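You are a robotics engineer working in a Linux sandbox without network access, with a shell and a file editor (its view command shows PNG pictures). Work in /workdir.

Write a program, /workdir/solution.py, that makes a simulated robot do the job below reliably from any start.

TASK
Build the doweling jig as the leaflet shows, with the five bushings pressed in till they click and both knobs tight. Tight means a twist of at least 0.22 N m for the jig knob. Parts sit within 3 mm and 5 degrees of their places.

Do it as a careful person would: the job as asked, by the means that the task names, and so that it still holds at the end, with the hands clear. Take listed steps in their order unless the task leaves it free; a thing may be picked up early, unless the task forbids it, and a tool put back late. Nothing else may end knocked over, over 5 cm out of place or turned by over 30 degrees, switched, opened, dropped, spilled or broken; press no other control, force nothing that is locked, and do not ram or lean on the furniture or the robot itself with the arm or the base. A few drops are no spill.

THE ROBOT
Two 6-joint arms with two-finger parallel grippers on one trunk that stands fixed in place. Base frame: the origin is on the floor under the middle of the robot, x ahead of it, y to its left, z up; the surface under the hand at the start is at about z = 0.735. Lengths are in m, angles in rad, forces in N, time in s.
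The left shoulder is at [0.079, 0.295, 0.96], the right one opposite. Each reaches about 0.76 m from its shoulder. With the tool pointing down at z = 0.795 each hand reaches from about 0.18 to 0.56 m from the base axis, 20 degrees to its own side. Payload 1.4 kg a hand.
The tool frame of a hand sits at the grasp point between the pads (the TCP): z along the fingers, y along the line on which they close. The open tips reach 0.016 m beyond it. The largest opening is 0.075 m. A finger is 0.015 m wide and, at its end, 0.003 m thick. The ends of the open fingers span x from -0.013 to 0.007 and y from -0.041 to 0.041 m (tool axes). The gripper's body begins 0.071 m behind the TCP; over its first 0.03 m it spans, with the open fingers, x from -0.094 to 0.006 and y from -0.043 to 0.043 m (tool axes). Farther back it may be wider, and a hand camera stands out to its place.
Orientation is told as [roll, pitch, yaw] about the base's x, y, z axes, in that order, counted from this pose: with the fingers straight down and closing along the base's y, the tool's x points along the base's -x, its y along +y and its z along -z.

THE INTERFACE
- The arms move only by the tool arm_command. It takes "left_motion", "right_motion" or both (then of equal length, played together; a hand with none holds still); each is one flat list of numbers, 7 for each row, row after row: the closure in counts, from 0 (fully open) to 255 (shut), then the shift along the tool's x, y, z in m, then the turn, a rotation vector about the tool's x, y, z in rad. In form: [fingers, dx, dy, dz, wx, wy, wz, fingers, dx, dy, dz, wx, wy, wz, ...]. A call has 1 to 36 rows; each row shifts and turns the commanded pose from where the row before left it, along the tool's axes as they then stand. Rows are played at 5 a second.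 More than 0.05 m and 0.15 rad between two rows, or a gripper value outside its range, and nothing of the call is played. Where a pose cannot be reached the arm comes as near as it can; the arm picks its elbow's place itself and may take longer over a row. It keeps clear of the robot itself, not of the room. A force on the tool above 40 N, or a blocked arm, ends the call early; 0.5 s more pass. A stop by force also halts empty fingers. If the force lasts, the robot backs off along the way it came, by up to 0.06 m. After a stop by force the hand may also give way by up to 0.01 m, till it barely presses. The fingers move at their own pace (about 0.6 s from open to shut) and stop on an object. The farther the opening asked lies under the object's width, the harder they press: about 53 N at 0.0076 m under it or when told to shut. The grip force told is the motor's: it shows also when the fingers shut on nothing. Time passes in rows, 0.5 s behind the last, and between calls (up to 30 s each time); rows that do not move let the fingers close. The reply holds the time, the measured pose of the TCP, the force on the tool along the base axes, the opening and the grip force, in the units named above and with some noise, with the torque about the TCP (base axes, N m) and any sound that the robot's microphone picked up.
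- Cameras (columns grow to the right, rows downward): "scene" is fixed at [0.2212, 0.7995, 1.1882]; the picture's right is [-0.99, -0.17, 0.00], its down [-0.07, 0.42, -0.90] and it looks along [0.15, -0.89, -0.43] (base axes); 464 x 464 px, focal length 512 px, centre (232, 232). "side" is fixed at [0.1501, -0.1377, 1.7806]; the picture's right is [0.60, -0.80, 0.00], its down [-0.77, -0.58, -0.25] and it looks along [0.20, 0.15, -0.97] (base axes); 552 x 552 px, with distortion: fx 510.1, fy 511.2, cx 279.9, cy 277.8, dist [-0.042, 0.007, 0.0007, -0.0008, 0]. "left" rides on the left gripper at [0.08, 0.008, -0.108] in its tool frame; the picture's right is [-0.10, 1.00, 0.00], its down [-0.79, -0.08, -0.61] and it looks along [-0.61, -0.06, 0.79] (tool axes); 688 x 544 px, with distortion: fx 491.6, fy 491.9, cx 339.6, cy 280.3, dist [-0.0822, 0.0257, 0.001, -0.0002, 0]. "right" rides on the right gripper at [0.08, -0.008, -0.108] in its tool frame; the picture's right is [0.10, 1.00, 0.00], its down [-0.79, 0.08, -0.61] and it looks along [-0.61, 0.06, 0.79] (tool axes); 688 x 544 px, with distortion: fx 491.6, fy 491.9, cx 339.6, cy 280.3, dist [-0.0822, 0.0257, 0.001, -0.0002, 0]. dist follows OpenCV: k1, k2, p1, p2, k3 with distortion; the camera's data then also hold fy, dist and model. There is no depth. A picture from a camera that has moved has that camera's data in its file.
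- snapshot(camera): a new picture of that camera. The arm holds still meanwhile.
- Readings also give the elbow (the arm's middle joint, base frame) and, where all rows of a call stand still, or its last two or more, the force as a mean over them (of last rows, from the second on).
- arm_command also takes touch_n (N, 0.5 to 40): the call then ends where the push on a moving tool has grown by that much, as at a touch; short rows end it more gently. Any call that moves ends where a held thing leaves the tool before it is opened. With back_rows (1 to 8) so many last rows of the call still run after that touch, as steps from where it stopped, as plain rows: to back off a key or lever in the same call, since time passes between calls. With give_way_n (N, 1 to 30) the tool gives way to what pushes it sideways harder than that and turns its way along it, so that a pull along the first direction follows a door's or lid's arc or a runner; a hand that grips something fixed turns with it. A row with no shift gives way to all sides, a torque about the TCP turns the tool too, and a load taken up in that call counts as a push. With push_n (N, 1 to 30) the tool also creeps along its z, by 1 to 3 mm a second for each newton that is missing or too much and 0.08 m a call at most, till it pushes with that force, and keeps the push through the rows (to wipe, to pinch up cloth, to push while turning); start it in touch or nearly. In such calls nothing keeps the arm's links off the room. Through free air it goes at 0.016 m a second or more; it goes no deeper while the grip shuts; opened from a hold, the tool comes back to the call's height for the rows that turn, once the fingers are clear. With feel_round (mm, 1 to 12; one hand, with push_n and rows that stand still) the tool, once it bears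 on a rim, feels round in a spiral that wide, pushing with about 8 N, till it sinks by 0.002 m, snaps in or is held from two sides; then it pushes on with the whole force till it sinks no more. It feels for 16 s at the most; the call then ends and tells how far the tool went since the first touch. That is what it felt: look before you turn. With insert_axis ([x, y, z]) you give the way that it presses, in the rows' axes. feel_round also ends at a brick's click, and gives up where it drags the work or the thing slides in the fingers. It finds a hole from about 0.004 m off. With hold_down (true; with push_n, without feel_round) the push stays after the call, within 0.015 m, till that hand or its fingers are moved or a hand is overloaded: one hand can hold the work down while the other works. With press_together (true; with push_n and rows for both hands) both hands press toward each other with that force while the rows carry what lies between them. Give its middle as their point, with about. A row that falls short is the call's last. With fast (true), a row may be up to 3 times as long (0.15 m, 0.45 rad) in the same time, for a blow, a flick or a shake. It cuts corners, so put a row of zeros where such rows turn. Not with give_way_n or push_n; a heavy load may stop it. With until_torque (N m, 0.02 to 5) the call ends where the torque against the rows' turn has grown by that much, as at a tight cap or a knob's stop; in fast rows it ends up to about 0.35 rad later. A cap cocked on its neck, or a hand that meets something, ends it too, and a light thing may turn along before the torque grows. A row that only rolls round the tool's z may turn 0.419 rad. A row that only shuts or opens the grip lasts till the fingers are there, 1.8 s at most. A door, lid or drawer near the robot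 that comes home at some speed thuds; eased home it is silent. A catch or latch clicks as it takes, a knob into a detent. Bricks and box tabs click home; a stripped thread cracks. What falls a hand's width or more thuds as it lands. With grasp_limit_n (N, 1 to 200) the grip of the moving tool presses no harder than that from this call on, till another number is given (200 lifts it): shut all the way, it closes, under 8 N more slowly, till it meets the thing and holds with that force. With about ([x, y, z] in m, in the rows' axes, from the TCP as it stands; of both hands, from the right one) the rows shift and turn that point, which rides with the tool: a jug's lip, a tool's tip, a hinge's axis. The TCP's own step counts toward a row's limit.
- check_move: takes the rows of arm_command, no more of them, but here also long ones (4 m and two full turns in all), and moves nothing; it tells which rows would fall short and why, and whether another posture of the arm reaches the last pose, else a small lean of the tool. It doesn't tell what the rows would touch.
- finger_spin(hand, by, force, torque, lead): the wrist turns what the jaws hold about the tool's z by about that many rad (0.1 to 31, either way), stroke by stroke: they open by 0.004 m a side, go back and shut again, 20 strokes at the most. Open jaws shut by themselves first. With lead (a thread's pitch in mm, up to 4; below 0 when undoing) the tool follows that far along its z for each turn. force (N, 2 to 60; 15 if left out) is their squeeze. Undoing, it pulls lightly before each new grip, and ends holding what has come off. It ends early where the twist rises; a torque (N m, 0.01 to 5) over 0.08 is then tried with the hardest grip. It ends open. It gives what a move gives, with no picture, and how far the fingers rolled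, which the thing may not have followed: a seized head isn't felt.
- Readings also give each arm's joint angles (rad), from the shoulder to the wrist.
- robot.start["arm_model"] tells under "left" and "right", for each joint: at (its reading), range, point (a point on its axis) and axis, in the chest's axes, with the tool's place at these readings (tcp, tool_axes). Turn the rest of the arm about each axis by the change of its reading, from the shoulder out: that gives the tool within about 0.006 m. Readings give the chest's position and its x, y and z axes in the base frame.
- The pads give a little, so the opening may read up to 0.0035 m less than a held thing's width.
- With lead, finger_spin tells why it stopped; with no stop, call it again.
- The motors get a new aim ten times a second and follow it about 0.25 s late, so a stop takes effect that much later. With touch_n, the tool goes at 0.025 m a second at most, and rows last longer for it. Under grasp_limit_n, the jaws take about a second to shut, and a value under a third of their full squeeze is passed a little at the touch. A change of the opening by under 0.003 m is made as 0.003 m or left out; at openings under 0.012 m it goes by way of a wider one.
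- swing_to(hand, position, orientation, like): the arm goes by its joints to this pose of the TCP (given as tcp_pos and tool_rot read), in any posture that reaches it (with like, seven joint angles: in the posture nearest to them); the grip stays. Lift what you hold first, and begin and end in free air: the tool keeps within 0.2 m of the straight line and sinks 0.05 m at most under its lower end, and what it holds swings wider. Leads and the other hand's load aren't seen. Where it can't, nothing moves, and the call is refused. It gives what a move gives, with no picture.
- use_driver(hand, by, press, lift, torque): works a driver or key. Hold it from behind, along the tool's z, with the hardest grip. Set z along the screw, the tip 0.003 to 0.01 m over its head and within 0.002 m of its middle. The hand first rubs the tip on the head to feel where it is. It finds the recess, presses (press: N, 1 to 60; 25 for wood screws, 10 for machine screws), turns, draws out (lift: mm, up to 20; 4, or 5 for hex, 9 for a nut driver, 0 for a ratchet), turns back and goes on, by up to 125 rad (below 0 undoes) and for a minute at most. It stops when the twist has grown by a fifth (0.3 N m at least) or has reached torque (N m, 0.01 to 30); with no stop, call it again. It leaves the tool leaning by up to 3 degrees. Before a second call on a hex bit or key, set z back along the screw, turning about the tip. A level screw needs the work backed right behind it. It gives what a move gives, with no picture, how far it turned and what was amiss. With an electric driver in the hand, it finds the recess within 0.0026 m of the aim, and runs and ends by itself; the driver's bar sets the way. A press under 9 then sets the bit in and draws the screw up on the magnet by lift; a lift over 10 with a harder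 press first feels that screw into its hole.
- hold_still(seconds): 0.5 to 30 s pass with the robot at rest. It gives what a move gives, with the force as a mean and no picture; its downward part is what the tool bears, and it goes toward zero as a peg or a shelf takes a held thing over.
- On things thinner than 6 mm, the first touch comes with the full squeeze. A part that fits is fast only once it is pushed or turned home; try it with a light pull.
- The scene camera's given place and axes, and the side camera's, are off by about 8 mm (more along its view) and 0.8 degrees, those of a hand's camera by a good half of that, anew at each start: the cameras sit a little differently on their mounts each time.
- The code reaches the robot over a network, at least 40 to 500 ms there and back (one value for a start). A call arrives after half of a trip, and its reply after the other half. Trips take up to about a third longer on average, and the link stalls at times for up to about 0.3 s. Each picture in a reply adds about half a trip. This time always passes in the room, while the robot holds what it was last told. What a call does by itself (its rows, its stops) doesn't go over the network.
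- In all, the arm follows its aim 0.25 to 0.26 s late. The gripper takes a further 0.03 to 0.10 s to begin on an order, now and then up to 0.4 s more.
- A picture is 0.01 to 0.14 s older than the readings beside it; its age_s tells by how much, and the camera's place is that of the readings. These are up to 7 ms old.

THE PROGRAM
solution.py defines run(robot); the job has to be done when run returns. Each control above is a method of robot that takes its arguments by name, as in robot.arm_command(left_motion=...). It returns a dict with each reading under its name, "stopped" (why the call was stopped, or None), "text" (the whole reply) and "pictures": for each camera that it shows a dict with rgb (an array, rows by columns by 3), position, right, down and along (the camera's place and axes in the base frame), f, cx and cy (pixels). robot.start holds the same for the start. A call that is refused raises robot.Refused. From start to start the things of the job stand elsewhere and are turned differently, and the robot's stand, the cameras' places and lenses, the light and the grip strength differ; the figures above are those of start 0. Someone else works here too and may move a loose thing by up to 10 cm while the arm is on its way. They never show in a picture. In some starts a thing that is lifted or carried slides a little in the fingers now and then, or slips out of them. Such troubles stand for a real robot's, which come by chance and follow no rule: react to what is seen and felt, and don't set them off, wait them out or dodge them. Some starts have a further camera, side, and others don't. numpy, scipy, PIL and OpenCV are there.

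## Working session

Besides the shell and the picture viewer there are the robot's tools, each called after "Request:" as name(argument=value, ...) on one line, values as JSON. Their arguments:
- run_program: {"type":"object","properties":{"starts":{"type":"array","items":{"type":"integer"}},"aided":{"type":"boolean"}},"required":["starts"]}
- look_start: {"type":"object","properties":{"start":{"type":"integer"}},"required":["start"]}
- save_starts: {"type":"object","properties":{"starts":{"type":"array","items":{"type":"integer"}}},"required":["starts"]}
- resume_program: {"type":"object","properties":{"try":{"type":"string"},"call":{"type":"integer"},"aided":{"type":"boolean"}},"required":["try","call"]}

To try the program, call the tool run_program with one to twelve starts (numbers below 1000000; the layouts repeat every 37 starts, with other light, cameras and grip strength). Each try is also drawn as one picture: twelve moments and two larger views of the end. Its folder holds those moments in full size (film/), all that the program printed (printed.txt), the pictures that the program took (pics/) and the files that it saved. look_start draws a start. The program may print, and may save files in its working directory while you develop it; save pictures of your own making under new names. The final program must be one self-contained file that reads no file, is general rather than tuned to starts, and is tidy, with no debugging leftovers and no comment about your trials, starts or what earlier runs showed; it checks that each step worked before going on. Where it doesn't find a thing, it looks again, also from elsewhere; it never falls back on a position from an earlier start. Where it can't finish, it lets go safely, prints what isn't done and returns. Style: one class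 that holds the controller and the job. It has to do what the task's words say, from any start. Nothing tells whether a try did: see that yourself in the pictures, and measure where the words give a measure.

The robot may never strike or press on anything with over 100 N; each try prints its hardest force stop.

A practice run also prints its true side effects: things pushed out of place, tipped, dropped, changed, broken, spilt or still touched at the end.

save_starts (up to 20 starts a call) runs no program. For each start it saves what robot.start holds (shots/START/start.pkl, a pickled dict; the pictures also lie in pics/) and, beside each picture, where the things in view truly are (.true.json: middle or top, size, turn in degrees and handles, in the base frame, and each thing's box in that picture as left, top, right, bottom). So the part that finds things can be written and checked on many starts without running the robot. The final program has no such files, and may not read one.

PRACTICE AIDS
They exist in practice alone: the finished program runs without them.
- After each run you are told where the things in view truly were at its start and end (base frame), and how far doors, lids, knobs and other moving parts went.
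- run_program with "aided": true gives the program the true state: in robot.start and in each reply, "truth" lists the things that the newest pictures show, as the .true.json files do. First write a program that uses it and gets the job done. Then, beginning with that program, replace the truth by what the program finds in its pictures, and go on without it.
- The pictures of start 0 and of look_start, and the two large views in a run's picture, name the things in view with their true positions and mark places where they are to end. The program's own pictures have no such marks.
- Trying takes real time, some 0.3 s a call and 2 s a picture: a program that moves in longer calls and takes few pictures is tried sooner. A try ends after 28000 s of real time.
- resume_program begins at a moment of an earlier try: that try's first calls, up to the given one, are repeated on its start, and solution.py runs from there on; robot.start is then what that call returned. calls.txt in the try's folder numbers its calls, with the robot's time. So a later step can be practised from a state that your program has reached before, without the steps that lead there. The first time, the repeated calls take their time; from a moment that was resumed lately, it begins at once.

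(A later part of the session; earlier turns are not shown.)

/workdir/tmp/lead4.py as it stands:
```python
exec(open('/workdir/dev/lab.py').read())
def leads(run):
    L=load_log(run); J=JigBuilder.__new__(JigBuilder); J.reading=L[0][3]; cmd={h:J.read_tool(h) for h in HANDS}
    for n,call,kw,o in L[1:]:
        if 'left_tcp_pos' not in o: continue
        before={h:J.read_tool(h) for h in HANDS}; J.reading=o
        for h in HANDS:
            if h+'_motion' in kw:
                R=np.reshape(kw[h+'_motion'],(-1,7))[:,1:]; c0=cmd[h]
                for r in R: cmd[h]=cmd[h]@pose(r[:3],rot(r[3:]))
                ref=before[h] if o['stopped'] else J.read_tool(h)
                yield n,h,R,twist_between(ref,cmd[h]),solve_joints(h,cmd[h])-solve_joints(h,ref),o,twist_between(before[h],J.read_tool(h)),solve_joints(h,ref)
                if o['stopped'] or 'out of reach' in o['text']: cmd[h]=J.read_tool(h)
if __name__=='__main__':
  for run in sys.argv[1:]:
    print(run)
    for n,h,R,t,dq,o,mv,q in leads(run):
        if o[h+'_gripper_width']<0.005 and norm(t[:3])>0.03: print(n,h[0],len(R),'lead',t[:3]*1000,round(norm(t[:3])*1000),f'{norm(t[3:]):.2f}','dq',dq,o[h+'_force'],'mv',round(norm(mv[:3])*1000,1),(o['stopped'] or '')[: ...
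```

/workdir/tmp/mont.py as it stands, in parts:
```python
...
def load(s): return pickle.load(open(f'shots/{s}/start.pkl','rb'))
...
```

```bash
cd /workdir; cat dev/c_parts.py; cat dev/z_dev.py; cat dev/x_full.py
```

```text
# ---------------------------------------------------------------- the jig and the gripper

BED_TOP, BAR_TOP, STUD_TOP, STUD_X, STUD_Y = 32, 92, 109, 110, -7.5
HEAD, SHANK = 10, 17
PEGS = (-55, 28.5), (55, 28.5), (-70, -1.5), (-70, -27.5)
BAR_HOLES = (-110, 9.1), (-62, 11.4), (-33, 14.4), (0, 17.4), (33, 14.4), (62, 11.4), (110, 9.1)


def bushing(head, shank, bore):
    return [drum(head, 0, HEAD - 0.7, rims=(True, False)), drum(shank, 1.5 - SHANK, 0, rims=(False, True)),
            drum(shank - 1.6, -SHANK, 0.5 - SHANK, rims=(True, False)), drum(head - 1.4, HEAD - 0.7, HEAD, rims=(False, True)),
            ring(bore + 1.4, HEAD), ring(bore, -SHANK, facing=-1)]


SHAPES = {
    "bed": [block(279.2, 109.1, 4.3, BED_TOP - 0.3)]
    + [drum(7.8, *span, x, STUD_Y) for x in (-STUD_X, STUD_X) for span in ((BED_TOP, BAR_TOP), (BAR_TOP, STUD_TOP))]
    + [drum(8, BED_TOP, BED_TOP + 10, x, y, rims=(True, False)) for x, y in PEGS],
    "holder": [block(124, 84, 0, 26)],
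    "leaflet": [block(100, 450, 0, 305)],
    "bar": [block(259.8, 37.9, 0, 19.9)] + [ring(bore, z, x, facing=side) for z, side in ((20, 1), (0, -1)) for x, bore in BAR_HOLES],
    "fence": [block(169.7, 19.8, 0, 31.9)] + [ring(8.5, 0, x, facing=-1) for x in (-55, 55)],
    "stop": [block(47.8, 21.8, 0, 27.8)] + [ring(8.5, 0, x, facing=-1) for x in (-13, 13)],
    "spacer": [drum(29.9, 0, 39.9), ring(8.9, 39.9), ring(8.9, 0, facing=-1)],
    "washer": [drum(25.9, 0, 8), ring(8.7, 8), ring(8.7, 0, facing=-1)],
    "knob": [drum(35.2, 13.3, 25.6, lobes=2.75), drum(21.5, 0, 13.3)],
    "small bushing": bushing(16.9, 10.8, 6.2),
    "medium bushing": bushing(19.9, 13.8, 8.2),
    "large bushing": bushing(22.9, 16.8, 10.2),
}

RADIUS = {kind: np.linalg.norm(points_on(shape), axis=1).max() for kind, shape in SHAPES.items()}
HEADS = {"small bushing": 17, "medium bushing": 20, "large bushing": 23}
FOOTPRINTS = {"bar": (0.262, 0.04), "holder": (0.126, 0.086), "fence": (0.172, 0.026)}
# The ranges of each kind's lightness, redness and yellowness against the bench.
COLOURS = {
    "bar": (0.1, 0.7, -0.08, 0.1, -0.05, 0.2), "holder": (0, 0.5, -0.05, 0.25, 0.15, 0.45),
    "fence": (-1.2, -0.25, 0.15, 0.45, 0.1, 0.4), "stop": (-0.9, -0.05, 0.4, 0.8, 0.1, 0.4),
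    "spacer": (-0.55, 0.05, 0.17, 0.45, 0.42, 0.9), "washer": (-0.4, 0.7, -0.06, 0.07, -0.06, 0.1),
    "knob": (-1.3, -0.15, -0.05, 0.1, -0.05, 0.13), "small bushing": (-0.8, 0.3, 0.05, 0.33, 0.2, 1.5),
    "medium bushing": (-0.45, 0.6, -0.05, 0.08, -0.05, 0.12), "large bushing": (-1.8, -0.6, -0.08, 0.08, -0.13, 0.06),
}
# What tells a block's top from its bottom (mm): the ticks on the bar, and the peg holes under the fence and the stop.
MARKS = {"bar": [(x, y, 20) for x in (-62, -33, 0, 33, 62) for y in (-16, 16)],
         "fence": [(-55, 0, 0), (55, 0, 0)], "stop": [(-13, 0, 0), (13, 0, 0)]}
PLINTH = [block(360, 860, 792, 857)]

# A finger in the tool's frame (mm): for each z, how far its back lies outside of its pad, and the x of its heel.
FINGER_Z = np.array([-56, -50, -30, -13, 0, 5, 10, 16])
FINGER_BACK = np.array([22, 21.74, 13.45, 6.4, 4.09, 3.26, 2.42, 0.38])
FINGER_HEEL = np.array([-70, -64, -45.56, -30.1, -19.8, -15.94, -11.1, -5.35])
FINGER_FRONT, FINGER_TIP = 7, 16
OPEN = 0.075


def finger_corners(width, side):
    y = side * (width / 2 / MM + np.r_[FINGER_BACK, 0 * FINGER_Z, 0 * FINGER_Z])
    return np.c_[np.r_[np.full(2 * len(FINGER_Z), FINGER_FRONT), FINGER_HEEL], y, np.tile(FINGER_Z, 3)] * MM


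def finger_edges(width):
    """Points and tangents of the edges of the open fingers that the hand's camera sees."""
    back, heel = np.linspace(13, -48, 30), np.linspace(15, -28, 22)
    lines = [np.c_[FINGER_FRONT + 0 * back, np.interp(back, FINGER_Z, FINGER_BACK), back],
             np.c_[np.interp(heel, FINGER_Z, FINGER_HEEL), np.interp(heel, [-30, -10, 5], [1.58, 0.32, 0]), heel],
             np.linspace((4, 0, FINGER_TIP), (-5, 0, FINGER_TIP), 6)]
    lines = [(line * MM + (0, width / 2, 0)) * (1, side, 1) for line in lines for side in (-1, 1)]
    return np.vstack(lines), np.vstack([np.gradient(line, axis=0) for line in lines])


def gripper_points(width):
    """Points on the hand in the tool's frame, and the room that each of them needs."""
    z = np.array([16, 10, 4, -3, -11, -19, -27, -36, -45, -54])
    back, heel = np.interp(z, (-50, 10, FINGER_TIP), FINGER_BACK[[1, -2, -1]]), FINGER_HEEL[-1] - FINGER_TIP + z
    finger = np.vstack([np.c_[FINGER_FRONT + share * (heel - FINGER_FRONT), width / 2 / MM + out * back, z]
                        for share, out in ((0, 0), (0, 1), (0.33, 1), (0.67, 1), (1, 1), (1, 0))])
    finger = np.vstack([finger, [(x, width / 2 / MM + out, -63) for x in (-94, -78) for out in (4, 22)]])
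    palm = [(x, y, -71) for x in np.linspace(-82, 7, 6) for y in np.linspace(-43, 43, 6)]
    sides = [(x, y, -95) for x in (-82, -38, 7) for y in (-43, 43)] + [(-82, 0, -112), (20, 0, -122), (45, 0, -122)]
    camera = [(x, y, z) for x, z in ((70, -115), (90, -101), (104, -120), (85, -134)) for y in (-20, 0, 20)]
    wrist = [(-44 + r * np.cos(a), r * np.sin(a), z) for a in np.arange(8) * np.pi / 4 for r, z in ((30, -135), (80, -195))]
    groups = finger, finger * (1, -1, 1), palm, sides, camera, wrist
    slack = 2 * [np.interp(finger[:, 2], (-56, -12, 16), (6, 2.5, 1.5))] + [np.full(len(group), 10) for group in groups[2:]]
    return np.vstack(groups) * MM, np.concatenate(slack) * MM


def retreat(tools, aslant):
    """The way in which open fingers clear what lies between them: along themselves, or as steeply as their gap allows."""
    return -tools[..., :3, 2] if aslant else UP - tools[..., :3, 1] * tools[..., 2:3, 1]


def grips(width, height, pad, floor, turns=(0, 180), leans=range(-50, 36, 5), offsets=(0,), rolls=(0,), least=-3):
    """Ways to hold a part (mm and degrees), as the tool's pose in the part's frame: the pad's point (x, z) lies
    at this height on the part's axis, or higher if the fingertips would be below the floor. A block may be taken with
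    the hand rolled about its length; it then tips into line with the pads as they close. In a good grip the
    opening reads at least so much less than the width."""
    hold, take, opening, cost = [], [], [], []
    for turn, lean, offset, roll in product(turns, leans, offsets, rolls):
        axes = rot_z(turn * DEG) @ rot_y(lean * DEG) @ DOWN
        at = (offset, 0, height) - axes @ (pad[0], 0, pad[1])
        tips = min(axes[2] @ (x, 0, FINGER_TIP) for x in (FINGER_FRONT, FINGER_HEEL[-1]))
        at[2], middle = max(at[2], floor + abs(roll) / 4 - tips), pose((0, 0, height * MM))
        opening.append(((width + 2 * (height - at[2] - tips) * np.sin(abs(roll) * DEG)) * MM + 2 * GAP) / np.cos(roll * DEG))
        hold.append(pose(at * MM, axes))
        take.append(middle @ pose(axes=rot_x(roll * DEG)) @ inverse(middle) @ hold[-1])
        cost.append((offset / 100)**2 + abs(roll) / 8)
    return Record(width=np.full(len(hold), width * MM), least=np.full(len(hold), least * MM), firm=np.full(len(hold), True),
                  hold=np.array(hold), take=np.array(take), opening=np.array(opening), cost=np.array(cost))


def showing_ends(grip, half, top):
    """Makes those grips on a long part dear in which the hand's camera sees neither of its ends."""
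    sights = np.array([local(hold, np.array([(-half, 0, top), (half, 0, top)]) * MM) for hold in grip.hold]) - (0.08, 0, -0.108)
    grip.cost += np.clip((abs(np.arctan2(-sights[..., 0], sights[..., 2]) / DEG - 30).min(1) - 13) / 3, 0, 2.5)
    return grip


def rest(grip, height=0, tip=0, centre=0, step=360, period=360, spin=0):
    """A way to lie on the bench, spun about the own z and tipped about y: its frame, the turns about the vertical that
    look different, and its grips. A tipped part keeps the grips that come from above, raised as the bench demands."""
    frame = pose((-centre * MM, 0, TABLE + height * MM), rot_y(tip * DEG) @ rot_z(spin * DEG))
    if tip:
        tools = frame @ grip.hold
        tips = np.array([(x * MM, side * (grip.opening[0] / 2 + MM), FINGER_TIP * MM)
                         for x in (FINGER_FRONT, FINGER_HEEL[-1]) for side in (-1, 1)])
        lift = np.maximum(TABLE + MM - tools[:, 2, 3] - (tools[:, 2, :3] @ tips.T).min(1), 0)
        back = lift * -tools[:, 2, 2]
        grip.hold[:, :3, 3] += lift[:, None] * frame[2, :3]
        grip.take, grip.cost = grip.hold, 3 * abs(tools[:, 2, 1]) + lift / (1.2 * MM)
        kept = (back < 2.3 * MM) & (lift < 4 * MM) & (tools[:, 2, 2] < -0.35) & (abs(tools[:, 2, 1]) < 0.55)
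        grip = Record(**{name: values[kept] for name, values in vars(grip).items()})
    return Record(frame=frame, turns=wrap(np.arange(0, period, step), period) * DEG, grip=grip)


def upside_down(width, height, top, turns, period):
    """On its head. The hand cannot turn the part quite onto its side; it is let go short of that, and tips over."""
    leans, alike = np.array([-50, -45, -40, -35, 35, 40]), [wrap(turn - side, period) + side for side in (0, 180) for turn in turns]
    way = rest(grips(width, height, (0.5, 12), -99, np.tile(turns, 2), 180 + leans), top, 180, 0, 12, period)
    way.grip.hold = grips(width, height, (0.5, 12), -99, alike, 180 + 1.5 * leans).hold
    return way


def block_rests(kind, upright):
    """Upright, on its end, on either side and upside down. A toppled block is taken near an end, and turned over by
    way of standing on its other end."""
    size, ways = (SHAPES[kind][0].high - SHAPES[kind][0].low) / MM, [upright]
    for axes in rot_y(-np.pi / 2), rot_x(np.pi / 2), rot_x(-np.pi / 2), rot_x(np.pi):
        length, width, height = abs(axes) @ size
        frame = pose(height / 2 * MM * UP, axes) @ pose(-size[2] / 2 * MM * UP)
        grip = grips(width, height - 10, (-2, 7), 2.5, leans=range(-60, 61, 10), offsets=(10 - length / 2, length / 2 - 10))
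        grip.take = inverse(frame) @ grip.take
        grip.hold = np.array([pose(axes=rot_z(np.pi * (take[0, 3] < 0))) @ take for take in grip.take])
        ways.append(Record(frame=shifted(frame, TABLE * UP), turns=upright.turns, grip=grip))
    return ways


def bushing_rests(head):
    """On its side, on its shank and on its head. On its side it is taken square across the head or, only to move it,
    by the shank, askew or from end to end."""
    side = rest(grips(head, 5, (0.5, 11.5), -9, ACROSS, ANY_LEAN, least=0.5), 0.491 * head, 79, -3.5, 15)
    others = [rest(grips(head - 6, -10, (0.5, 12), -99, ACROSS, ANY_LEAN), 0.491 * head, 79, -3.5).grip]
    for width, x, turns in (head + 3, 8.5, (15, 30, 150, 165)), (29, 0, (60, 75, 90, 105, 120)):
        others.append(grips(width, 5, (0.5, 12), 1.5, np.r_[turns, np.add(turns, 180)]))
        others[-1].hold = others[-1].take = inverse(side.frame) @ pose((x * MM, 0, TABLE)) @ others[-1].hold
    for loose in others:
        loose.cost, loose.firm = loose.cost + 1 + 4 * (loose is others[0]), ~loose.firm
        side.grip = Record(**{name: np.concatenate([values, getattr(loose, name)]) for name, values in vars(side.grip).items()})
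    standing = rest(grips(head, 5, (0.5, 10), -9, ALL_ROUND, range(-55, 36, 5)), SHANK)
    return [side, standing, upside_down(head - 6, -8, HEAD, ALL_ROUND, 1)]


GAP, LET_GO, HOVER, SWEEP, PUSH = np.array([4, 3, 45, 2.5, 40]) * MM
DEAR, DETOUR = 4.0, 1.5
ALL_ROUND, ACROSS, LOBES = range(0, 360, 15), np.add.outer((0, 180), range(-30, 31, 10)).ravel(), range(18, 360, 36)
ANY_LEAN, ROLLS = range(-180, 180, 5), (0, -6, 6, -12, 12, -18, 18, -25, 25, -32, 32)
# The ways in which each kind can rest, the usual one first.
RESTS = {
    "bar": block_rests("bar", rest(grips(38, 11, (-2, 8), 2.5, offsets=(0, -16, 16, -47, 47)), step=15, period=180)),
    "fence": block_rests("fence", rest(showing_ends(grips(20, 22, (-2, 6), 9, (0, 180), range(-55, 36, 5),
                                                          (0, -20, 20, -40, 40, -68, 68), ROLLS), 85, 32), step=15, period=180)),
    "stop": block_rests("stop", rest(grips(22, 19, (-2, 7), 8, rolls=ROLLS), step=12, period=180)),
    "spacer": [rest(grips(30, 27, (-2, 6), 12, ALL_ROUND)), rest(grips(30, 24, (-1, 9), -99, ACROSS, ANY_LEAN), 15, 90, 20, 15, 180)],
    "holder": [rest(None)],
    "washer": [rest(grips(26, 4, (0.5, 12), 1.5, ALL_ROUND))],
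    "knob": [rest(grips(38, 20, (-1, 8), 8, LOBES), step=12, period=72),
             *(rest(grips(38, 20, (-1, 8), -99, LOBES, ANY_LEAN), height, tip, -15, 15, spin=spin)
               for height, tip in ((8.7, -54), (20, -90)) for spin in (0, 24, 48)),
             upside_down(21.5, 5, 25.6, LOBES, 72)],
    **{kind: bushing_rests(head) for kind, head in HEADS.items()},
}
RESTS["large bushing"].insert(0, RESTS["large bushing"].pop(1))
KNOB_HOLDS = grips(38, 20, (-1, 8), 8, (0,), range(-40, 31, 10)).hold
PITCH, TIGHT, ARC_STEP = 1.25 * MM, 0.45, 6 * DEG
# The spread of a held part's pose in the tool's frame: as it was taken, after a slide, and after a long one.
HOLD_SPREADS = np.array([[0.8, 0.4, 0.8, 0.4, 0.5, 0.4], [3, 0.5, 3, 1, 8, 1], [6, 1, 6, 4, 20, 4]]) * np.repeat([MM, DEG], 3)


def laid_out(way, spot):
    """The frames of a thing that rests this way over a spot (x, y, height above the bench)."""
    return np.array([pose(spot, rot_z(turn)) @ way.frame for turn in way.turns])


def rest_of(part):
    return max(RESTS[part.kind], key=lambda way: way.frame[2, :3] @ part.frame[2, :3])


def leading_points(kind):
    """The points of a part that first meet its hole, pegs or studs."""
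    if kind in ("bar", "fence", "stop"):
        return np.array([(0.75 * RADIUS[kind] * side, 0, 0) for side in (-1, 1)])
    return np.array([(0, 0, -SHANK * MM * (kind in HEADS))])


def facing(spot, yaws, leans):
    """Poses of the tool at a spot, for all these turns and leans (degrees)."""
    return np.array([pose(spot, rot_z(yaw * DEG) @ rot_y(lean * DEG) @ DOWN) for yaw, lean in product(yaws, leans)])


def poking(leans, rolls=(0,)):
    """Poses of the shut hand, so leaned and rolled (degrees), that have the fingertips' lowest point at the origin."""
    tools = np.concatenate([facing((0, 0, 0), ALL_ROUND, leans) @ pose(axes=rot_x(roll * DEG)) for roll in rolls])
    corners = np.array([(x, 0, FINGER_TIP) for x in (FINGER_FRONT, FINGER_HEEL[-1])]) * MM
    lowest = np.exp(-tools[:, 2, :3] @ corners.T / MM)
    return tools @ np.array([pose(-tip) for tip in lowest @ corners / lowest.sum(1, keepdims=True)])


def new_seat(kind, x, y, z, entry, turns=ALL_ROUND, proud=0):
    """A part's place in the bed's frame (mm), from how far above it is guided, its equally good turns, and how much
    higher it rests till it is pressed or screwed home."""
    return Record(kind=kind, frames=np.array([pose(np.array([x, y, z]) * MM, rot_z(turn * DEG)) for turn in turns]),
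                  entry=entry * MM, proud=proud * MM, part=None, frame=None, done=False)


def seats():
    """The places of the parts, in the order of the leaflet."""
    ends = -STUD_X, STUD_X
    return [new_seat("stop", -70, -14.5, BED_TOP, 14, (90, 270)), new_seat("fence", 0, 28.5, BED_TOP, 14, (0, 180)),
            *(new_seat("spacer", x, STUD_Y, BED_TOP, STUD_TOP - BED_TOP) for x in ends),
            new_seat("bar", 0, STUD_Y, BAR_TOP - 20, STUD_TOP - BAR_TOP + 20, (0, 180)),
            *(new_seat(size + " bushing", x, STUD_Y, BAR_TOP, SHANK, proud=2) for size, x in
              (("small", -62), ("medium", -33), ("large", 0), ("medium", 33), ("small", 62))),
            *(new_seat("washer", x, STUD_Y, BAR_TOP, STUD_TOP - BAR_TOP) for x in ends),
            *(new_seat("knob", x, STUD_Y, BAR_TOP + 8, STUD_TOP - BAR_TOP - 8, range(0, 360, 12), 7) for x in ends)]


# Where the hands go to look over the bench: x, y, z, lean and turn.
LOOKOUTS = {
    "left": ((0.35, 0.33, 1.01, -0.35, -1.3), (0.4, 0.31, 0.98, 0.15, -1.3), (0.36, 0.19, 1.03, -0.3, -1.3),
             (0.36, 0.09, 1.01, -0.15, -1.2), (0.46, 0.08, 0.97, -0.25, 0.1), (0.45, 0.16, 0.99, 0.3, 1.6)),
    "right": ((0.42, -0.39, 0.98, -0.25, 1.3), (0.44, -0.29, 0.98, -0.15, 1.4), (0.42, -0.16, 1.0, 0.25, -1.6),
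              (0.46, -0.27, 0.97, -0.05, -1.6), (0.39, -0.41, 0.97, 0.05, -1.7), (0.39, -0.39, 0.99, 0.25, -1.9)),
}
SURVEY_OFFSETS = (0, 0, 0), (-0.04, 0.04, 0.02), (-0.02, -0.05, 0.03), (0.03, 0.02, -0.02)
SURE, LIKELY, FAINT = 0.52, 0.42, 0.28
PLAIN, MARKED = 0.08, 0.2




# ==== development only ====
import pickle as _pk, time as _time, os as _os, re as _re
np.set_printoptions(precision=2, suppress=True, linewidth=170)
class Spy:
    def __init__(s, robot, n=0):
        s.r=robot; s.start=robot.start; s.Refused=robot.Refused; s.n=n; s.f=open('log.pkl','wb'); s.put('start',{},robot.start); s.truth=robot.start.get('truth')
    def put(s,name,kw,o):
        o=dict(o); o['pictures']={k:{a:b for a,b in p.items() if a!='rgb'} for k,p in o.get('pictures',{}).items()}; o.pop('arm_model',None)
        _pk.dump((s.n,name,kw,o),s.f); s.f.flush()
    def __getattr__(s,name):
        def f(**kw):
            o=getattr(s.r,name)(**kw); s.n+=1; s.put(name,kw,o)
            if o.get('truth'): s.truth=o['truth']
            return o
        return f
START=int(_re.findall(r'start(\d+)',_os.getcwd())[-1]) if 'start' in _os.getcwd() else 0
_NAMES={'jig bed':'bed','jig fence':'fence','jig stop':'stop','guide bar':'bar','turned spacer':'spacer','thick jig washer':'washer','small drill bushing':'small bushing','medium drill bushing':'medium bushing','large drill bushing':'large bushing','jig knob':'knob','bushing holder':'holder'}
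_LOCKS=[]; _NOTES=open('notes.txt','w')
class Dev(JigBuilder):
    def find_bed(s,views):
        import fcntl
        if not _LOCKS: _LOCKS.append(open(f'/tmp/lock{START%3}','w')); fcntl.flock(_LOCKS[0],fcntl.LOCK_EX)
        super().find_bed(views)
    quiet=False; trace_calls=False
    def note(s,*a): print(f"[{s.robot.n} {s.reading['t']:.0f}s]",*a,file=_NOTES,flush=True)
    def call(s,control,**kw):
        r=super().call(control,**kw); extra=[l for l in s.reading['text'].split('\n') if not _re.match(r'(t:|left_|right_|chest|left joints|right joints|stops so far)',l)]
        if r or extra: s.note('  !',control,r,extra)
        s.watch()
        return r
    def sight(s,view,part,needed=0.4):
        a=s.where(part,view); t=s.true_chain(view.hand,view.joints)[0]; r=super().sight(view,part,needed); b=s.where(part,view); t2=s.true_chain(view.hand,view.joints)[0]
        if not s.quiet:
            d=twist_between(inverse(t)@a,inverse(t2)@b); s.note(f'  sight {part.kind} {r:.2f} in tool',d[:3]/MM,d[3:]/DEG)
            s.shown=(view,)
            if part.kind not in('bed','spacer') or part.parent is not s.bed and part is not s.bed or r<.7: s.draw(view)
        return r
    def draw(s,view):
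        im=view.rgb[...,::-1].copy()
        for p in s.parts:
            e=s.visible_edges(view,p)[:2]
            if len(e[0]):
                for u in trace(view,s.camera(view),s.where(p,view),*e)[1]: cv2.circle(im,tuple(int(k) for k in np.round(u).clip(-9,1e4)),0,(255,0,255),-1)
        cv2.imwrite(f'v{view.n:03d}.jpg',im[::-1,::-1],[1,93])
    def look(s,hand):
        v=super().look(hand); v.n=s.robot.n
        if not s.quiet: _pk.dump((s.state(),{k:x for k,x in vars(v).items() if k in('hand','joints','width','focal','centre','rgb','n')}),open(f'view{v.n:03d}.pkl','wb'))
        return v
    def state(s):
        return _pk.dumps({k:v for k,v in vars(s).items() if k not in('robot','reading','shown','views','close')}|{'reading':{k:v for k,v in s.reading.items() if k not in('pictures','arm_model')}})
    def checkpoint(s,tag):
        open(f'cp{s.robot.n:03d}.pkl','wb').write(s.state()); s.note('== checkpoint',tag)
    @classmethod
    def restore(c,robot,run,n):
        s=c.__new__(c); s.robot=Spy(robot,n); vars(s).update(_pk.load(open(f'/workdir/runs/{run}/cp{n:03d}.pkl','rb')))
        for p in s.parts: p.shape=SHAPES.get(p.kind,p.shape)
        if not hasattr(s,'command'): s.command={h:s.read_tool(h) for h in HANDS}
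        return s
    seen_truth={}
    def watch(s):
        pass
    def true_of(s,part):
        T=[t for t in s.robot.truth or [] if _NAMES.get(t['name'])==part.kind]
        if not T: return ''
        t=min(T,key=lambda t:norm(t['centre']-s.where(part)[:3,3])); return f"TRUE {t['centre']} y{t['yaw']} t{t['tilt']}"
    def survey(s,ways=1):
        s.quiet=True; t=_time.time()
        try: super().survey(ways)
        finally:
            s.quiet=False; s.close=s.shown=None
            while _LOCKS: _LOCKS.pop().close()
            import gc,ctypes; gc.collect(); ctypes.CDLL(None).malloc_trim(0)
        s.note('survey',round(_time.time()-t),'s real; lacking',[k for k in list(SHAPES) if s.lacking(k)])
    def look_at(s,spot,d):
        q=s.quiet; s.quiet=False; V=super().look_at(spot,d); s.quiet=q; s.note('  look_at',spot,d,[v.hand for v in V]); s.close=V; return V
    def best_sightings(s,views,spot,kinds,ways=1):
        r=super().best_sightings(views,spot,kinds,ways)
        if len(views)==1 and r and r[0].score>.2: s.note('   sightings',spot[:2],[(k.kind[:6],round(float(k.score),2)) for k in r[:3]])
        return r
    def accept(s,views,g):
        q=s.quiet; s.quiet=len(views)>1; super().accept(views,g); s.quiet=q; s.note('  found',g.kind,round(float(g.score),2),s.parts[-1].frame[:3,3]*1000)
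    def identify(s,views,kind,frames,reach):
        r=super().identify(views,kind,frames,reach); s.last_score=r.score; return r
    last_score=-1
    def plan_push(s,part):
        r=super().plan_push(part); s.note('plan_push',r[0],r[1],r[3],s.true_of(part)); return r
    def holds_fast(s,hand):
        a=s.tool(hand)[2,3]; r=super().holds_fast(hand); s.note('  pull',r,f'{(s.tool(hand)[2,3]-a)/MM:.1f}',s.reading[hand+'_force'],s.true_of(s.carried.part),[(t['centre'],t['tilt']) for t in s.robot.truth or [] if t['name']=='jig bed']); return r
    def refind(s,view,part):
        try: super().refind(view,part)
        finally: s.note('  refind',part.kind,round(float(s.last_score),2),s.true_of(part))
    def plan(s,parts,goals,rise):
        t=_time.time(); m=super().plan(parts,goals,rise)
        if np.isfinite(m.cost): s.note('plan',m.part.kind,m.hand,f'cost {m.cost:.1f} stage',m.stage is not None and m.stage[:2,3],f'lean {np.arccos(-(s.where(m.part)@m.take)[2,2])/DEG:.0f}>{np.arccos(-m.hold[2,2])/DEG:.0f} roll {m.roll/DEG:.0f} aslant {m.aslant} {_time.time()-t:.0f}s')
        return m
    def pick(s,m):
        try: super().pick(m)
        finally: s.note('  picked',m.part.kind,f"width {s.reading[m.hand+'_gripper_width']/MM:.1f}/{m.width/MM:.0f}",s.reading[m.hand+'_grasp_force'])
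    bias=0
    def feed(s,m,goal,entry,end,*a):
        n=s.robot.n; e=twist_between(goal,s.where(m.part)); b=np.zeros(3)
        if s.bias and not a and not hasattr(m,'biased'):
            m.biased=1; b=s.bias*MM*rot_z(s.random.uniform(0,7))[:,0]; goal=shifted(goal,b); s.settle(m.hand,shifted(goal,(entry+2*MM)*UP)@inverse(m.part.frame),.6*MM,1.5*MM)
        s.track=[]; s.tracked=(m,goal); h=super().feed(m,goal,entry,end,*a); s.tracked=None; e2=twist_between(goal,s.where(m.part))
        s.note(f'  feed {s.robot.n-n} calls from',e[:3]/MM,e[3:]/DEG,'to',e2[:3]/MM,s.reading[m.hand+'_force'],s.true_of(m.part))
        s.note('   track',m.part.kind,'bias',b[:2]/MM,' '.join(s.track)); return h
    tracked=None
    def play(s,rows,rest=1,**o):
        r=super().play(rows,rest,**o)
        if s.tracked:
            m,goal=s.tracked; ends=leading_points(m.part.kind); d=(place(s.where(m.part),ends)-place(goal,ends))/MM
            s.track.append(f"S({d[:,0].mean():.1f},{d[:,1].mean():.1f}){d[:,2].max():.1f}" if len(rows[m.hand])>6 else f"{d[:,2].max():.1f}")
        return r
    def stroke(s,hand,axis,angle,piece,force,limit):
        r=super().stroke(hand,axis,angle,piece,force,limit); s.note(f'  stroke {r[0]/DEG:.0f}/{angle/DEG:.0f} F{force}',r[1],[(t['centre'][2],t['yaw']) for t in s.robot.truth or [] if t['name']=='jig bed' or t['name']=='jig knob' and t['centre'][2]>.8]); return r
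    def lean_on(s,hand,tools,point,force,rest=2,**o):
        r=super().lean_on(hand,tools,point,force,rest,**o)
        if s.closure[hand]==255 and s.reading[hand+'_gripper_width']<0.01: s.note('  press',force,s.reading[hand+'_force'],(s.tool(hand)-tools[0])[:3,3]/MM,f'lean {np.arccos(-tools[0][2,2])/DEG:.0f}')
        return r
    def fit(s,seat):
        if not seat.done: s.checkpoint(seat.kind); super().fit(seat)
    def find_all(s):
        if s.bench_area is None: super().find_all()
    def recover(s,m,seat):
        s.note('MISHAP',m); super().recover(m,seat)
    def check_hold(s,m):
        g=m.grasp; q=s.quiet; v=super().check_hold(m)
        if m.grasp is not g: t=twist_between(g,m.grasp); s.note('  SLID',t[:3]/MM,t[3:]/DEG,s.true_of(m.part))
        return v
def run(robot):
    import traceback
    J=Dev(Spy(robot))
    try: J.build()
    except Exception: print(traceback.format_exc()[-700:])
    
```

```bash
cd /workdir; cat dev/lab.py; ls shots | head -50; python3 - <<'E'
import pickle
for s in (0,3,8):
    try:
        d=pickle.load(open(f'/workdir/shots/{s}/start.pkl','rb'))
    except Exception as e: print(s,e); continue
    am=d['arm_model']
    for h in ('left','right'):
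        j=am[h]
        print(s,h,type(j), list(j.keys()) if isinstance(j,dict) else len(j))
        if s==0: print(j)
E
```

```text
import sys,pickle,time,glob,os
D='/workdir/dev/'
FILES=sorted(glob.glob(D+'[a-m]_*.py'))
exec(compile(''.join(open(f).read() for f in FILES),'sol','exec'))
np.set_printoptions(precision=2,suppress=True,linewidth=170)
TRUTH=pickle.load(open('/workdir/tmp/T.pkl','rb'))
NAMES={'jig bed':'bed','jig fence':'fence','jig stop':'stop','guide bar':'bar','turned spacer':'spacer','thick jig washer':'washer','small drill bushing':'small bushing','medium drill bushing':'medium bushing','large drill bushing':'large bushing','jig knob':'knob','bushing holder':'holder'}
def fake(start): return JigBuilder(Record(start=start))
def load_view(J,l):
    h=l['hand']; J.reading=dict(J.reading); J.reading.update({h+'_tcp_pos':l['p'],h+'_tool_rot':l['rpy'],h+'_gripper_width':l['w']})
    return J.make_view(h,l['pic'])
def overlay(J,view,sc=1,parts=None,flip=True):
    im=cv2.resize(view.rgb,None,fx=sc,fy=sc,interpolation=cv2.INTER_CUBIC)[...,::-1].copy()
    for p in parts or (J.parts+[new_part('fingers',np.eye(4),view.hand)]*(view.width>0.07)):
        e=J.visible_edges(view,p)[:2]
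        if len(e[0])==0: continue
        for u in trace(view,J.camera(view),J.where(p,view),*e)[1]:
            cv2.circle(im,tuple(int(k) for k in np.round((u+0.5)*sc-0.5).clip(-9,1e4)),int(sc>2),(255,0,0),-1)
    return im[::-1,::-1].copy() if flip else im
def sheet(ims,cols,out='/workdir/tmp/m.png'):
    H=max(i.shape[0] for i in ims);W=max(i.shape[1] for i in ims)
    ims=[np.pad(i,((0,H-i.shape[0]),(0,W-i.shape[1]),(0,0))) for i in ims]
    while len(ims)%cols: ims.append(ims[0]*0)
    cv2.imwrite(out,np.vstack([np.hstack(ims[i:i+cols]) for i in range(0,len(ims),cols)]))
def load_log(run):
    out=[]; f=open(f'/workdir/runs/{run}/log.pkl','rb')
    files=sorted([g for g in glob.glob(f'/workdir/runs/{run}/pics/*.png') if g.endswith(('left.png','right.png'))],key=lambda g:(int(os.path.basename(g).split('_')[0]),g))
    while True:
        try: out.append(pickle.load(f))
        except EOFError: break
    shots=[e for e in out if e[1]=='snapshot' and e[2]['camera'] in HANDS]
    for e,g in zip(shots[::-1],files[::-1]): e[3]['pictures'][e[2]['camera']]['file']=g
    for h,g in zip(HANDS,files):
        if h in out[0][3]['pictures']: out[0][3]['pictures'][h]['file']=g
    return out
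def with_rgb(o):
    o=dict(o); o['pictures']={k:dict(p,rgb=cv2.imread(p['file'])[...,::-1].copy()) for k,p in o['pictures'].items() if 'file' in p}; return o
def survey_views(run,count=12):
    L=load_log(run); J=fake(with_rgb(L[0][3])); V=[]
    for n,name,kw,o in L[1:]:
        if name=='snapshot':
            h=kw['camera']; V.append(J.make_view(h,with_rgb(o)['pictures'][h]))
            if len(V)==count: break
        elif 'left_tcp_pos' in o: J.reading=o
    return J,V
def truth_frame(t):
    k=NAMES[t['name']]; c=np.array(t['centre']); yaw=t['yaw']*DEG
    if k=='stop': yaw+=np.pi/2
    if 'bushing' in k: return shifted(pose(axes=rot_z(yaw+np.pi))@RESTS[k][0].frame,(*c[:2],0))
    return pose((*c[:2],TABLE),rot_z(yaw))
def truth_scene(s):
    J=fake(pickle.load(open('/workdir/shots/6/start.pkl','rb')))
    for t in TRUTH[s]:
        k=NAMES.get(t['name'])
        if k=='bed': J.bed.frame=truth_frame(t)
        elif k: J.add(new_part(k,truth_frame(t)),on_bench(.001,.01))
    J.bench_area=cv2.convexHull(np.array([p.frame[:2,3] for p in J.parts],np.float32))
    J.span=min(p.frame[1,3] for p in J.parts),max(p.frame[1,3] for p in J.parts)
    return J
def load_state(run,n):
    st,v=pickle.load(open(f'/workdir/runs/{run}/view{n:03d}.pkl','rb')); J=JigBuilder.__new__(JigBuilder); vars(J).update(pickle.loads(st))
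    for p in J.parts: p.shape=SHAPES.get(p.kind,p.shape)
    view=Record(**v,fields={},free=np.ones(v['rgb'].shape[:2],np.uint8),tones=develop(dict(rgb=v['rgb'],f=500,cx=0,cy=0)).tones); J.mask_gripper(view)
    return J,view
def crop(J,view,point,half=50,sc=4,parts=None):
    c=project(view,J.camera(view),point); im=overlay(J,view,sc,parts,False) if parts!=[] else cv2.resize(view.rgb[...,::-1].copy(),None,fx=sc,fy=sc,interpolation=cv2.INTER_CUBIC)
    return cv2.getRectSubPix(im,(2*half*sc,2*half*sc),tuple(float(k) for k in np.clip(c,0,(687,543))*sc))[::-1,::-1].copy()
def unpack(item):
    J=JigBuilder.__new__(JigBuilder); vars(J).update(pickle.loads(item[0])); V=[]
    for p in J.parts: p.shape=SHAPES.get(p.kind,p.shape)
    for v in item[1]:
        view=Record(**v,fields={},free=np.ones(v['rgb'].shape[:2],np.uint8),tones=develop(dict(rgb=v['rgb'],f=500,cx=0,cy=0)).tones); J.mask_gripper(view); view.unexplained=J.unexplained(view); V.append(view)
    return J,V,item[2]
0
1
10
11
12
13
14
15
16
17
18
19
2
20
21
22
23
24
25
26
27
28
29
3
30
31
32
33
34
35
36
4
5
6
7
8
9
0 left <class 'dict'> ['at', 'range', 'point', 'axis', 'slides', 'tcp', 'tool_axes']
{'at': [0.22881, 0.15952, 0.0, 1.56451, 1.41616, 1.57568, 0.22672], 'range': [[-2.58309, 3.01942], [-1.53589, 2.05949], [0.0, 0.0], [0.03491, 3.05433], [-1.53589, 1.53589], [0.03491, 3.10669], [-2.05949, 2.05949]], 'point': [[0.06, 0.3, -0.0409], [0.0795, 0.2954, 0.0], [0.0795, 0.2954, 0.0], [0.1203, 0.2859, 0.2606], [0.365, 0.2289, 0.2826], [0.4036, 0.22, 0.2086], [0.3652, 0.2291, 0.1733]], 'axis': [[0.0, 0.0, -1.0], [0.2269, 0.9739, 0.0], [0.0, 0.0, 0.0], [0.2269, 0.9739, 0.0], [0.2269, 0.9739, 0.0], [0.9739, -0.2269, 0.0015], [-0.0026, -0.0044, 1.0]], 'slides': [False, False, False, False, False, False, False], 'tcp':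 [0.3216, 0.2298, 0.0422], 'tool_axes': [[-1.0, 0.0022, -0.0026], [0.0022, 1.0, 0.0045], [0.0026, 0.0044, -1.0]]}
0 right <class 'dict'> ['at', 'range', 'point', 'axis', 'slides', 'tcp', 'tool_axes']
{'at': [-0.41748, 0.09739, 0.0, 1.80101, 1.2411, 1.58232, -0.41469], 'range': [[-2.58309, 3.01942], [-1.53589, 2.05949], [0.0, 0.0], [0.03491, 3.05433], [-1.53589, 1.53589], [0.03491, 3.10669], [-2.05949, 2.05949]], 'point': [[0.06, -0.3, -0.0409], [0.0783, -0.3081, 0.0], [0.0783, -0.3081, 0.0], [0.1018, -0.3185, 0.2627], [0.3315, -0.4204, 0.2407], [0.3677, -0.4365, 0.1668], [0.3315, -0.4209, 0.1314]], 'axis': [[0.0, 0.0, 1.0], [0.4054, 0.9141, 0.0], [0.0, 0.0, 0.0], [0.4054, 0.9141, 0.0], [0.4054, 0.9141, 0.0], [-0.9141, 0.4054, -0.002], [-0.0029, -0.0114, -0.9999]], 'slides': [False, False, False, False, False, False, False], 'tcp': [0.2871, -0.4222, 0.0005], 'tool_axes': [[-1.0, 0.0028, 0.0028], [0.0027, 0.9999, -0.0114], [-0.0029, -0.0114, -0.9999]]}
3 left <class 'dict'> ['at', 'range', 'point', 'axis', 'slides', 'tcp', 'tool_axes']
3 right <class 'dict'> ['at', 'range', 'point', 'axis', 'slides', 'tcp', 'tool_axes']
8 left <class 'dict'> ['at', 'range', 'point', 'axis', 'slides', 'tcp', 'tool_axes']
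8 right <class 'dict'> ['at', 'range', 'point', 'axis', 'slides', 'tcp', 'tool_axes']
```

```bash
cd /workdir; export OMP_NUM_THREADS=1; grep -n "out of reach" runs/024_start*/notes.txt | cut -c1-330 | head -40; cat tmp/lead7.py
```

```text
runs/024_start119/notes.txt:192:[322 553s]   ! arm_command None ['left hand out of reach, approached as far as the arm can: row 1 (row 1: joint 6 at its end (1 is at the shoulder); short by 0.004 m and 0.017 rad)']
runs/024_start119/notes.txt:193:[323 554s]   ! arm_command None ['left hand out of reach, approached as far as the arm can: row 1 (row 1: joint 6 at its end (1 is at the shoulder); short by 0.008 m and 0.105 rad)']
runs/024_start119/notes.txt:194:[324 555s]   ! arm_command None ['left hand out of reach, approached as far as the arm can: row 1 (row 1: joint 6 at its end (1 is at the shoulder); short by 0.011 m and 0.105 rad)']
runs/024_start119/notes.txt:195:[325 556s]   ! arm_command None ['left hand out of reach, approached as far as the arm can: row 1 (row 1: joint 6 at its end (1 is at the shoulder); short by 0.011 m and 0.105 rad)']
runs/024_start119/notes.txt:196:[326 557s]   ! arm_command None ['left hand out of reach, approached as far as the arm can: row 1 (row 1: joint 6 at its end (1 is at the shoulder); short by 0.014 m and 0.105 rad)']
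runs/024_start119/notes.txt:197:[327 558s]   ! arm_command None ['left hand out of reach, approached as far as the arm can: row 1 (row 1: joint 6 at its end (1 is at the shoulder); short by 0.011 m and 0.087 rad)']
runs/024_start119/notes.txt:198:[328 559s]   ! arm_command None ['left hand out of reach, approached as far as the arm can: row 1 (row 1: joint 6 at its end (1 is at the shoulder); short by 0.012 m and 0.105 rad)']
runs/024_start119/notes.txt:201:[331 562s]   ! arm_command None ['left hand out of reach, approached as far as the arm can: row 1 (row 1: joint 6 at its end (1 is at the shoulder); short by 0.005 m and 0.017 rad)']
runs/024_start119/notes.txt:208:[334 566s]   ! arm_command None ['left hand out of reach, approached as far as the arm can: row 1 (row 1: joint 6 at its end (1 is at the shoulder); short by 0.005 m and 0.017 rad)']
runs/024_start119/notes.txt:209:[336 568s]   ! arm_command None ['left hand out of reach, approached as far as the arm can: row 1 (row 1: joint 6 at its end (1 is at the shoulder); short by 0.005 m and 0.017 rad)']
runs/024_start119/notes.txt:216:[339 571s]   ! arm_command None ['left hand out of reach, approached as far as the arm can: row 1 (row 1: joint 6 at its end (1 is at the shoulder); short by 0.005 m and 0.017 rad)']
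runs/024_start119/notes.txt:217:[341 574s]   ! arm_command None ['left hand out of reach, approached as far as the arm can: row 1 (row 1: joint 6 at its end (1 is at the shoulder); short by 0.004 m and 0.017 rad)']
runs/024_start119/notes.txt:218:[343 576s]   ! arm_command None ['left hand out of reach, approached as far as the arm can: row 1 (row 1: joint 6 at its end (1 is at the shoulder); short by 0.004 m and 0.017 rad)']
runs/024_start119/notes.txt:219:[344 577s]   ! arm_command None ['left hand out of reach, approached as far as the arm can: row 1 (row 1: joint 6 at its end (1 is at the shoulder); short by 0.004 m and 0.017 rad)']
runs/024_start125/notes.txt:434:[559 898s]   ! arm_command None ['right hand out of reach, approached as far as the arm can: row 1 (row 1: joint 4 at its end (1 is at the shoulder); short by 0.009 m and 0.0 rad)']
__name__='x'
exec(open('/workdir/tmp/lead4.py').read())
run,hand,a,b=sys.argv[1],sys.argv[2],int(sys.argv[3]),int(sys.argv[4])
for n,h,rows,t,dq,o,mv,q in leads(run):
    if h==hand and a<=n<=b and (len(sys.argv)<6 or len(rows)>8): print(n,len(rows),t[:3]*1000,t[3:]/DEG,'q',q/DEG,'dq',dq/DEG,[l for l in o['text'].split('\n') if not l.startswith(('t:','left_','right_','chest','stops so'))])
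```

```bash
cd /workdir; for s in 0 3 8 20 29; do python3 - <<E
import pickle
d=pickle.load(open('/workdir/shots/$s/start.pkl','rb'))
for h in ('left','right'): print($s,h,d['arm_model'][h]['range'])
E
done; grep -c MISHAP runs/024_start*/notes.txt; grep -h MISHAP runs/024_start*/notes.txt | sed 's/.*MISHAP//' | sort | uniq -c | sort -rn
```

```text
0 left [[-2.58309, 3.01942], [-1.53589, 2.05949], [0.0, 0.0], [0.03491, 3.05433], [-1.53589, 1.53589], [0.03491, 3.10669], [-2.05949, 2.05949]]
0 right [[-2.58309, 3.01942], [-1.53589, 2.05949], [0.0, 0.0], [0.03491, 3.05433], [-1.53589, 1.53589], [0.03491, 3.10669], [-2.05949, 2.05949]]
3 left [[-2.58309, 3.01942], [-1.53589, 2.05949], [0.0, 0.0], [0.03491, 3.05433], [-1.53589, 1.53589], [0.03491, 3.10669], [-2.05949, 2.05949]]
3 right [[-2.58309, 3.01942], [-1.53589, 2.05949], [0.0, 0.0], [0.03491, 3.05433], [-1.53589, 1.53589], [0.03491, 3.10669], [-2.05949, 2.05949]]
8 left [[-2.58309, 3.01942], [-1.53589, 2.05949], [0.0, 0.0], [0.03491, 3.05433], [-1.53589, 1.53589], [0.03491, 3.10669], [-2.05949, 2.05949]]
8 right [[-2.58309, 3.01942], [-1.53589, 2.05949], [0.0, 0.0], [0.03491, 3.05433], [-1.53589, 1.53589], [0.03491, 3.10669], [-2.05949, 2.05949]]
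20 left [[-2.58309, 3.01942], [-1.53589, 2.05949], [0.0, 0.0], [0.03491, 3.05433], [-1.53589, 1.53589], [0.03491, 3.10669], [-2.05949, 2.05949]]
20 right [[-2.58309, 3.01942], [-1.53589, 2.05949], [0.0, 0.0], [0.03491, 3.05433], [-1.53589, 1.53589], [0.03491, 3.10669], [-2.05949, 2.05949]]
29 left [[-2.58309, 3.01942], [-1.53589, 2.05949], [0.0, 0.0], [0.03491, 3.05433], [-1.53589, 1.53589], [0.03491, 3.10669], [-2.05949, 2.05949]]
29 right [[-2.58309, 3.01942], [-1.53589, 2.05949], [0.0, 0.0], [0.03491, 3.05433], [-1.53589, 1.53589], [0.03491, 3.10669], [-2.05949, 2.05949]]
runs/024_start111/notes.txt:0
runs/024_start114/notes.txt:11
runs/024_start116/notes.txt:3
runs/024_start117/notes.txt:11
runs/024_start119/notes.txt:2
runs/024_start124/notes.txt:0
runs/024_start125/notes.txt:2
runs/024_start128/notes.txt:0
runs/024_start131/notes.txt:0
runs/024_start140/notes.txt:1
runs/024_start141/notes.txt:0
runs/024_start143/notes.txt:11
     11  no medium bushing was found
     10  something is in the way of the left hand
      8  the small bushing did not click
      4  something is in the way of the right hand
      2  the left arm was stopped on its way
      1  the stop is not where it was
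      1  the spacer is not where it was
      1  the small bushing slipped out
      1  the small bushing is not where it was
      1  the large bushing would not go to its place
      1  the knob slipped out
```

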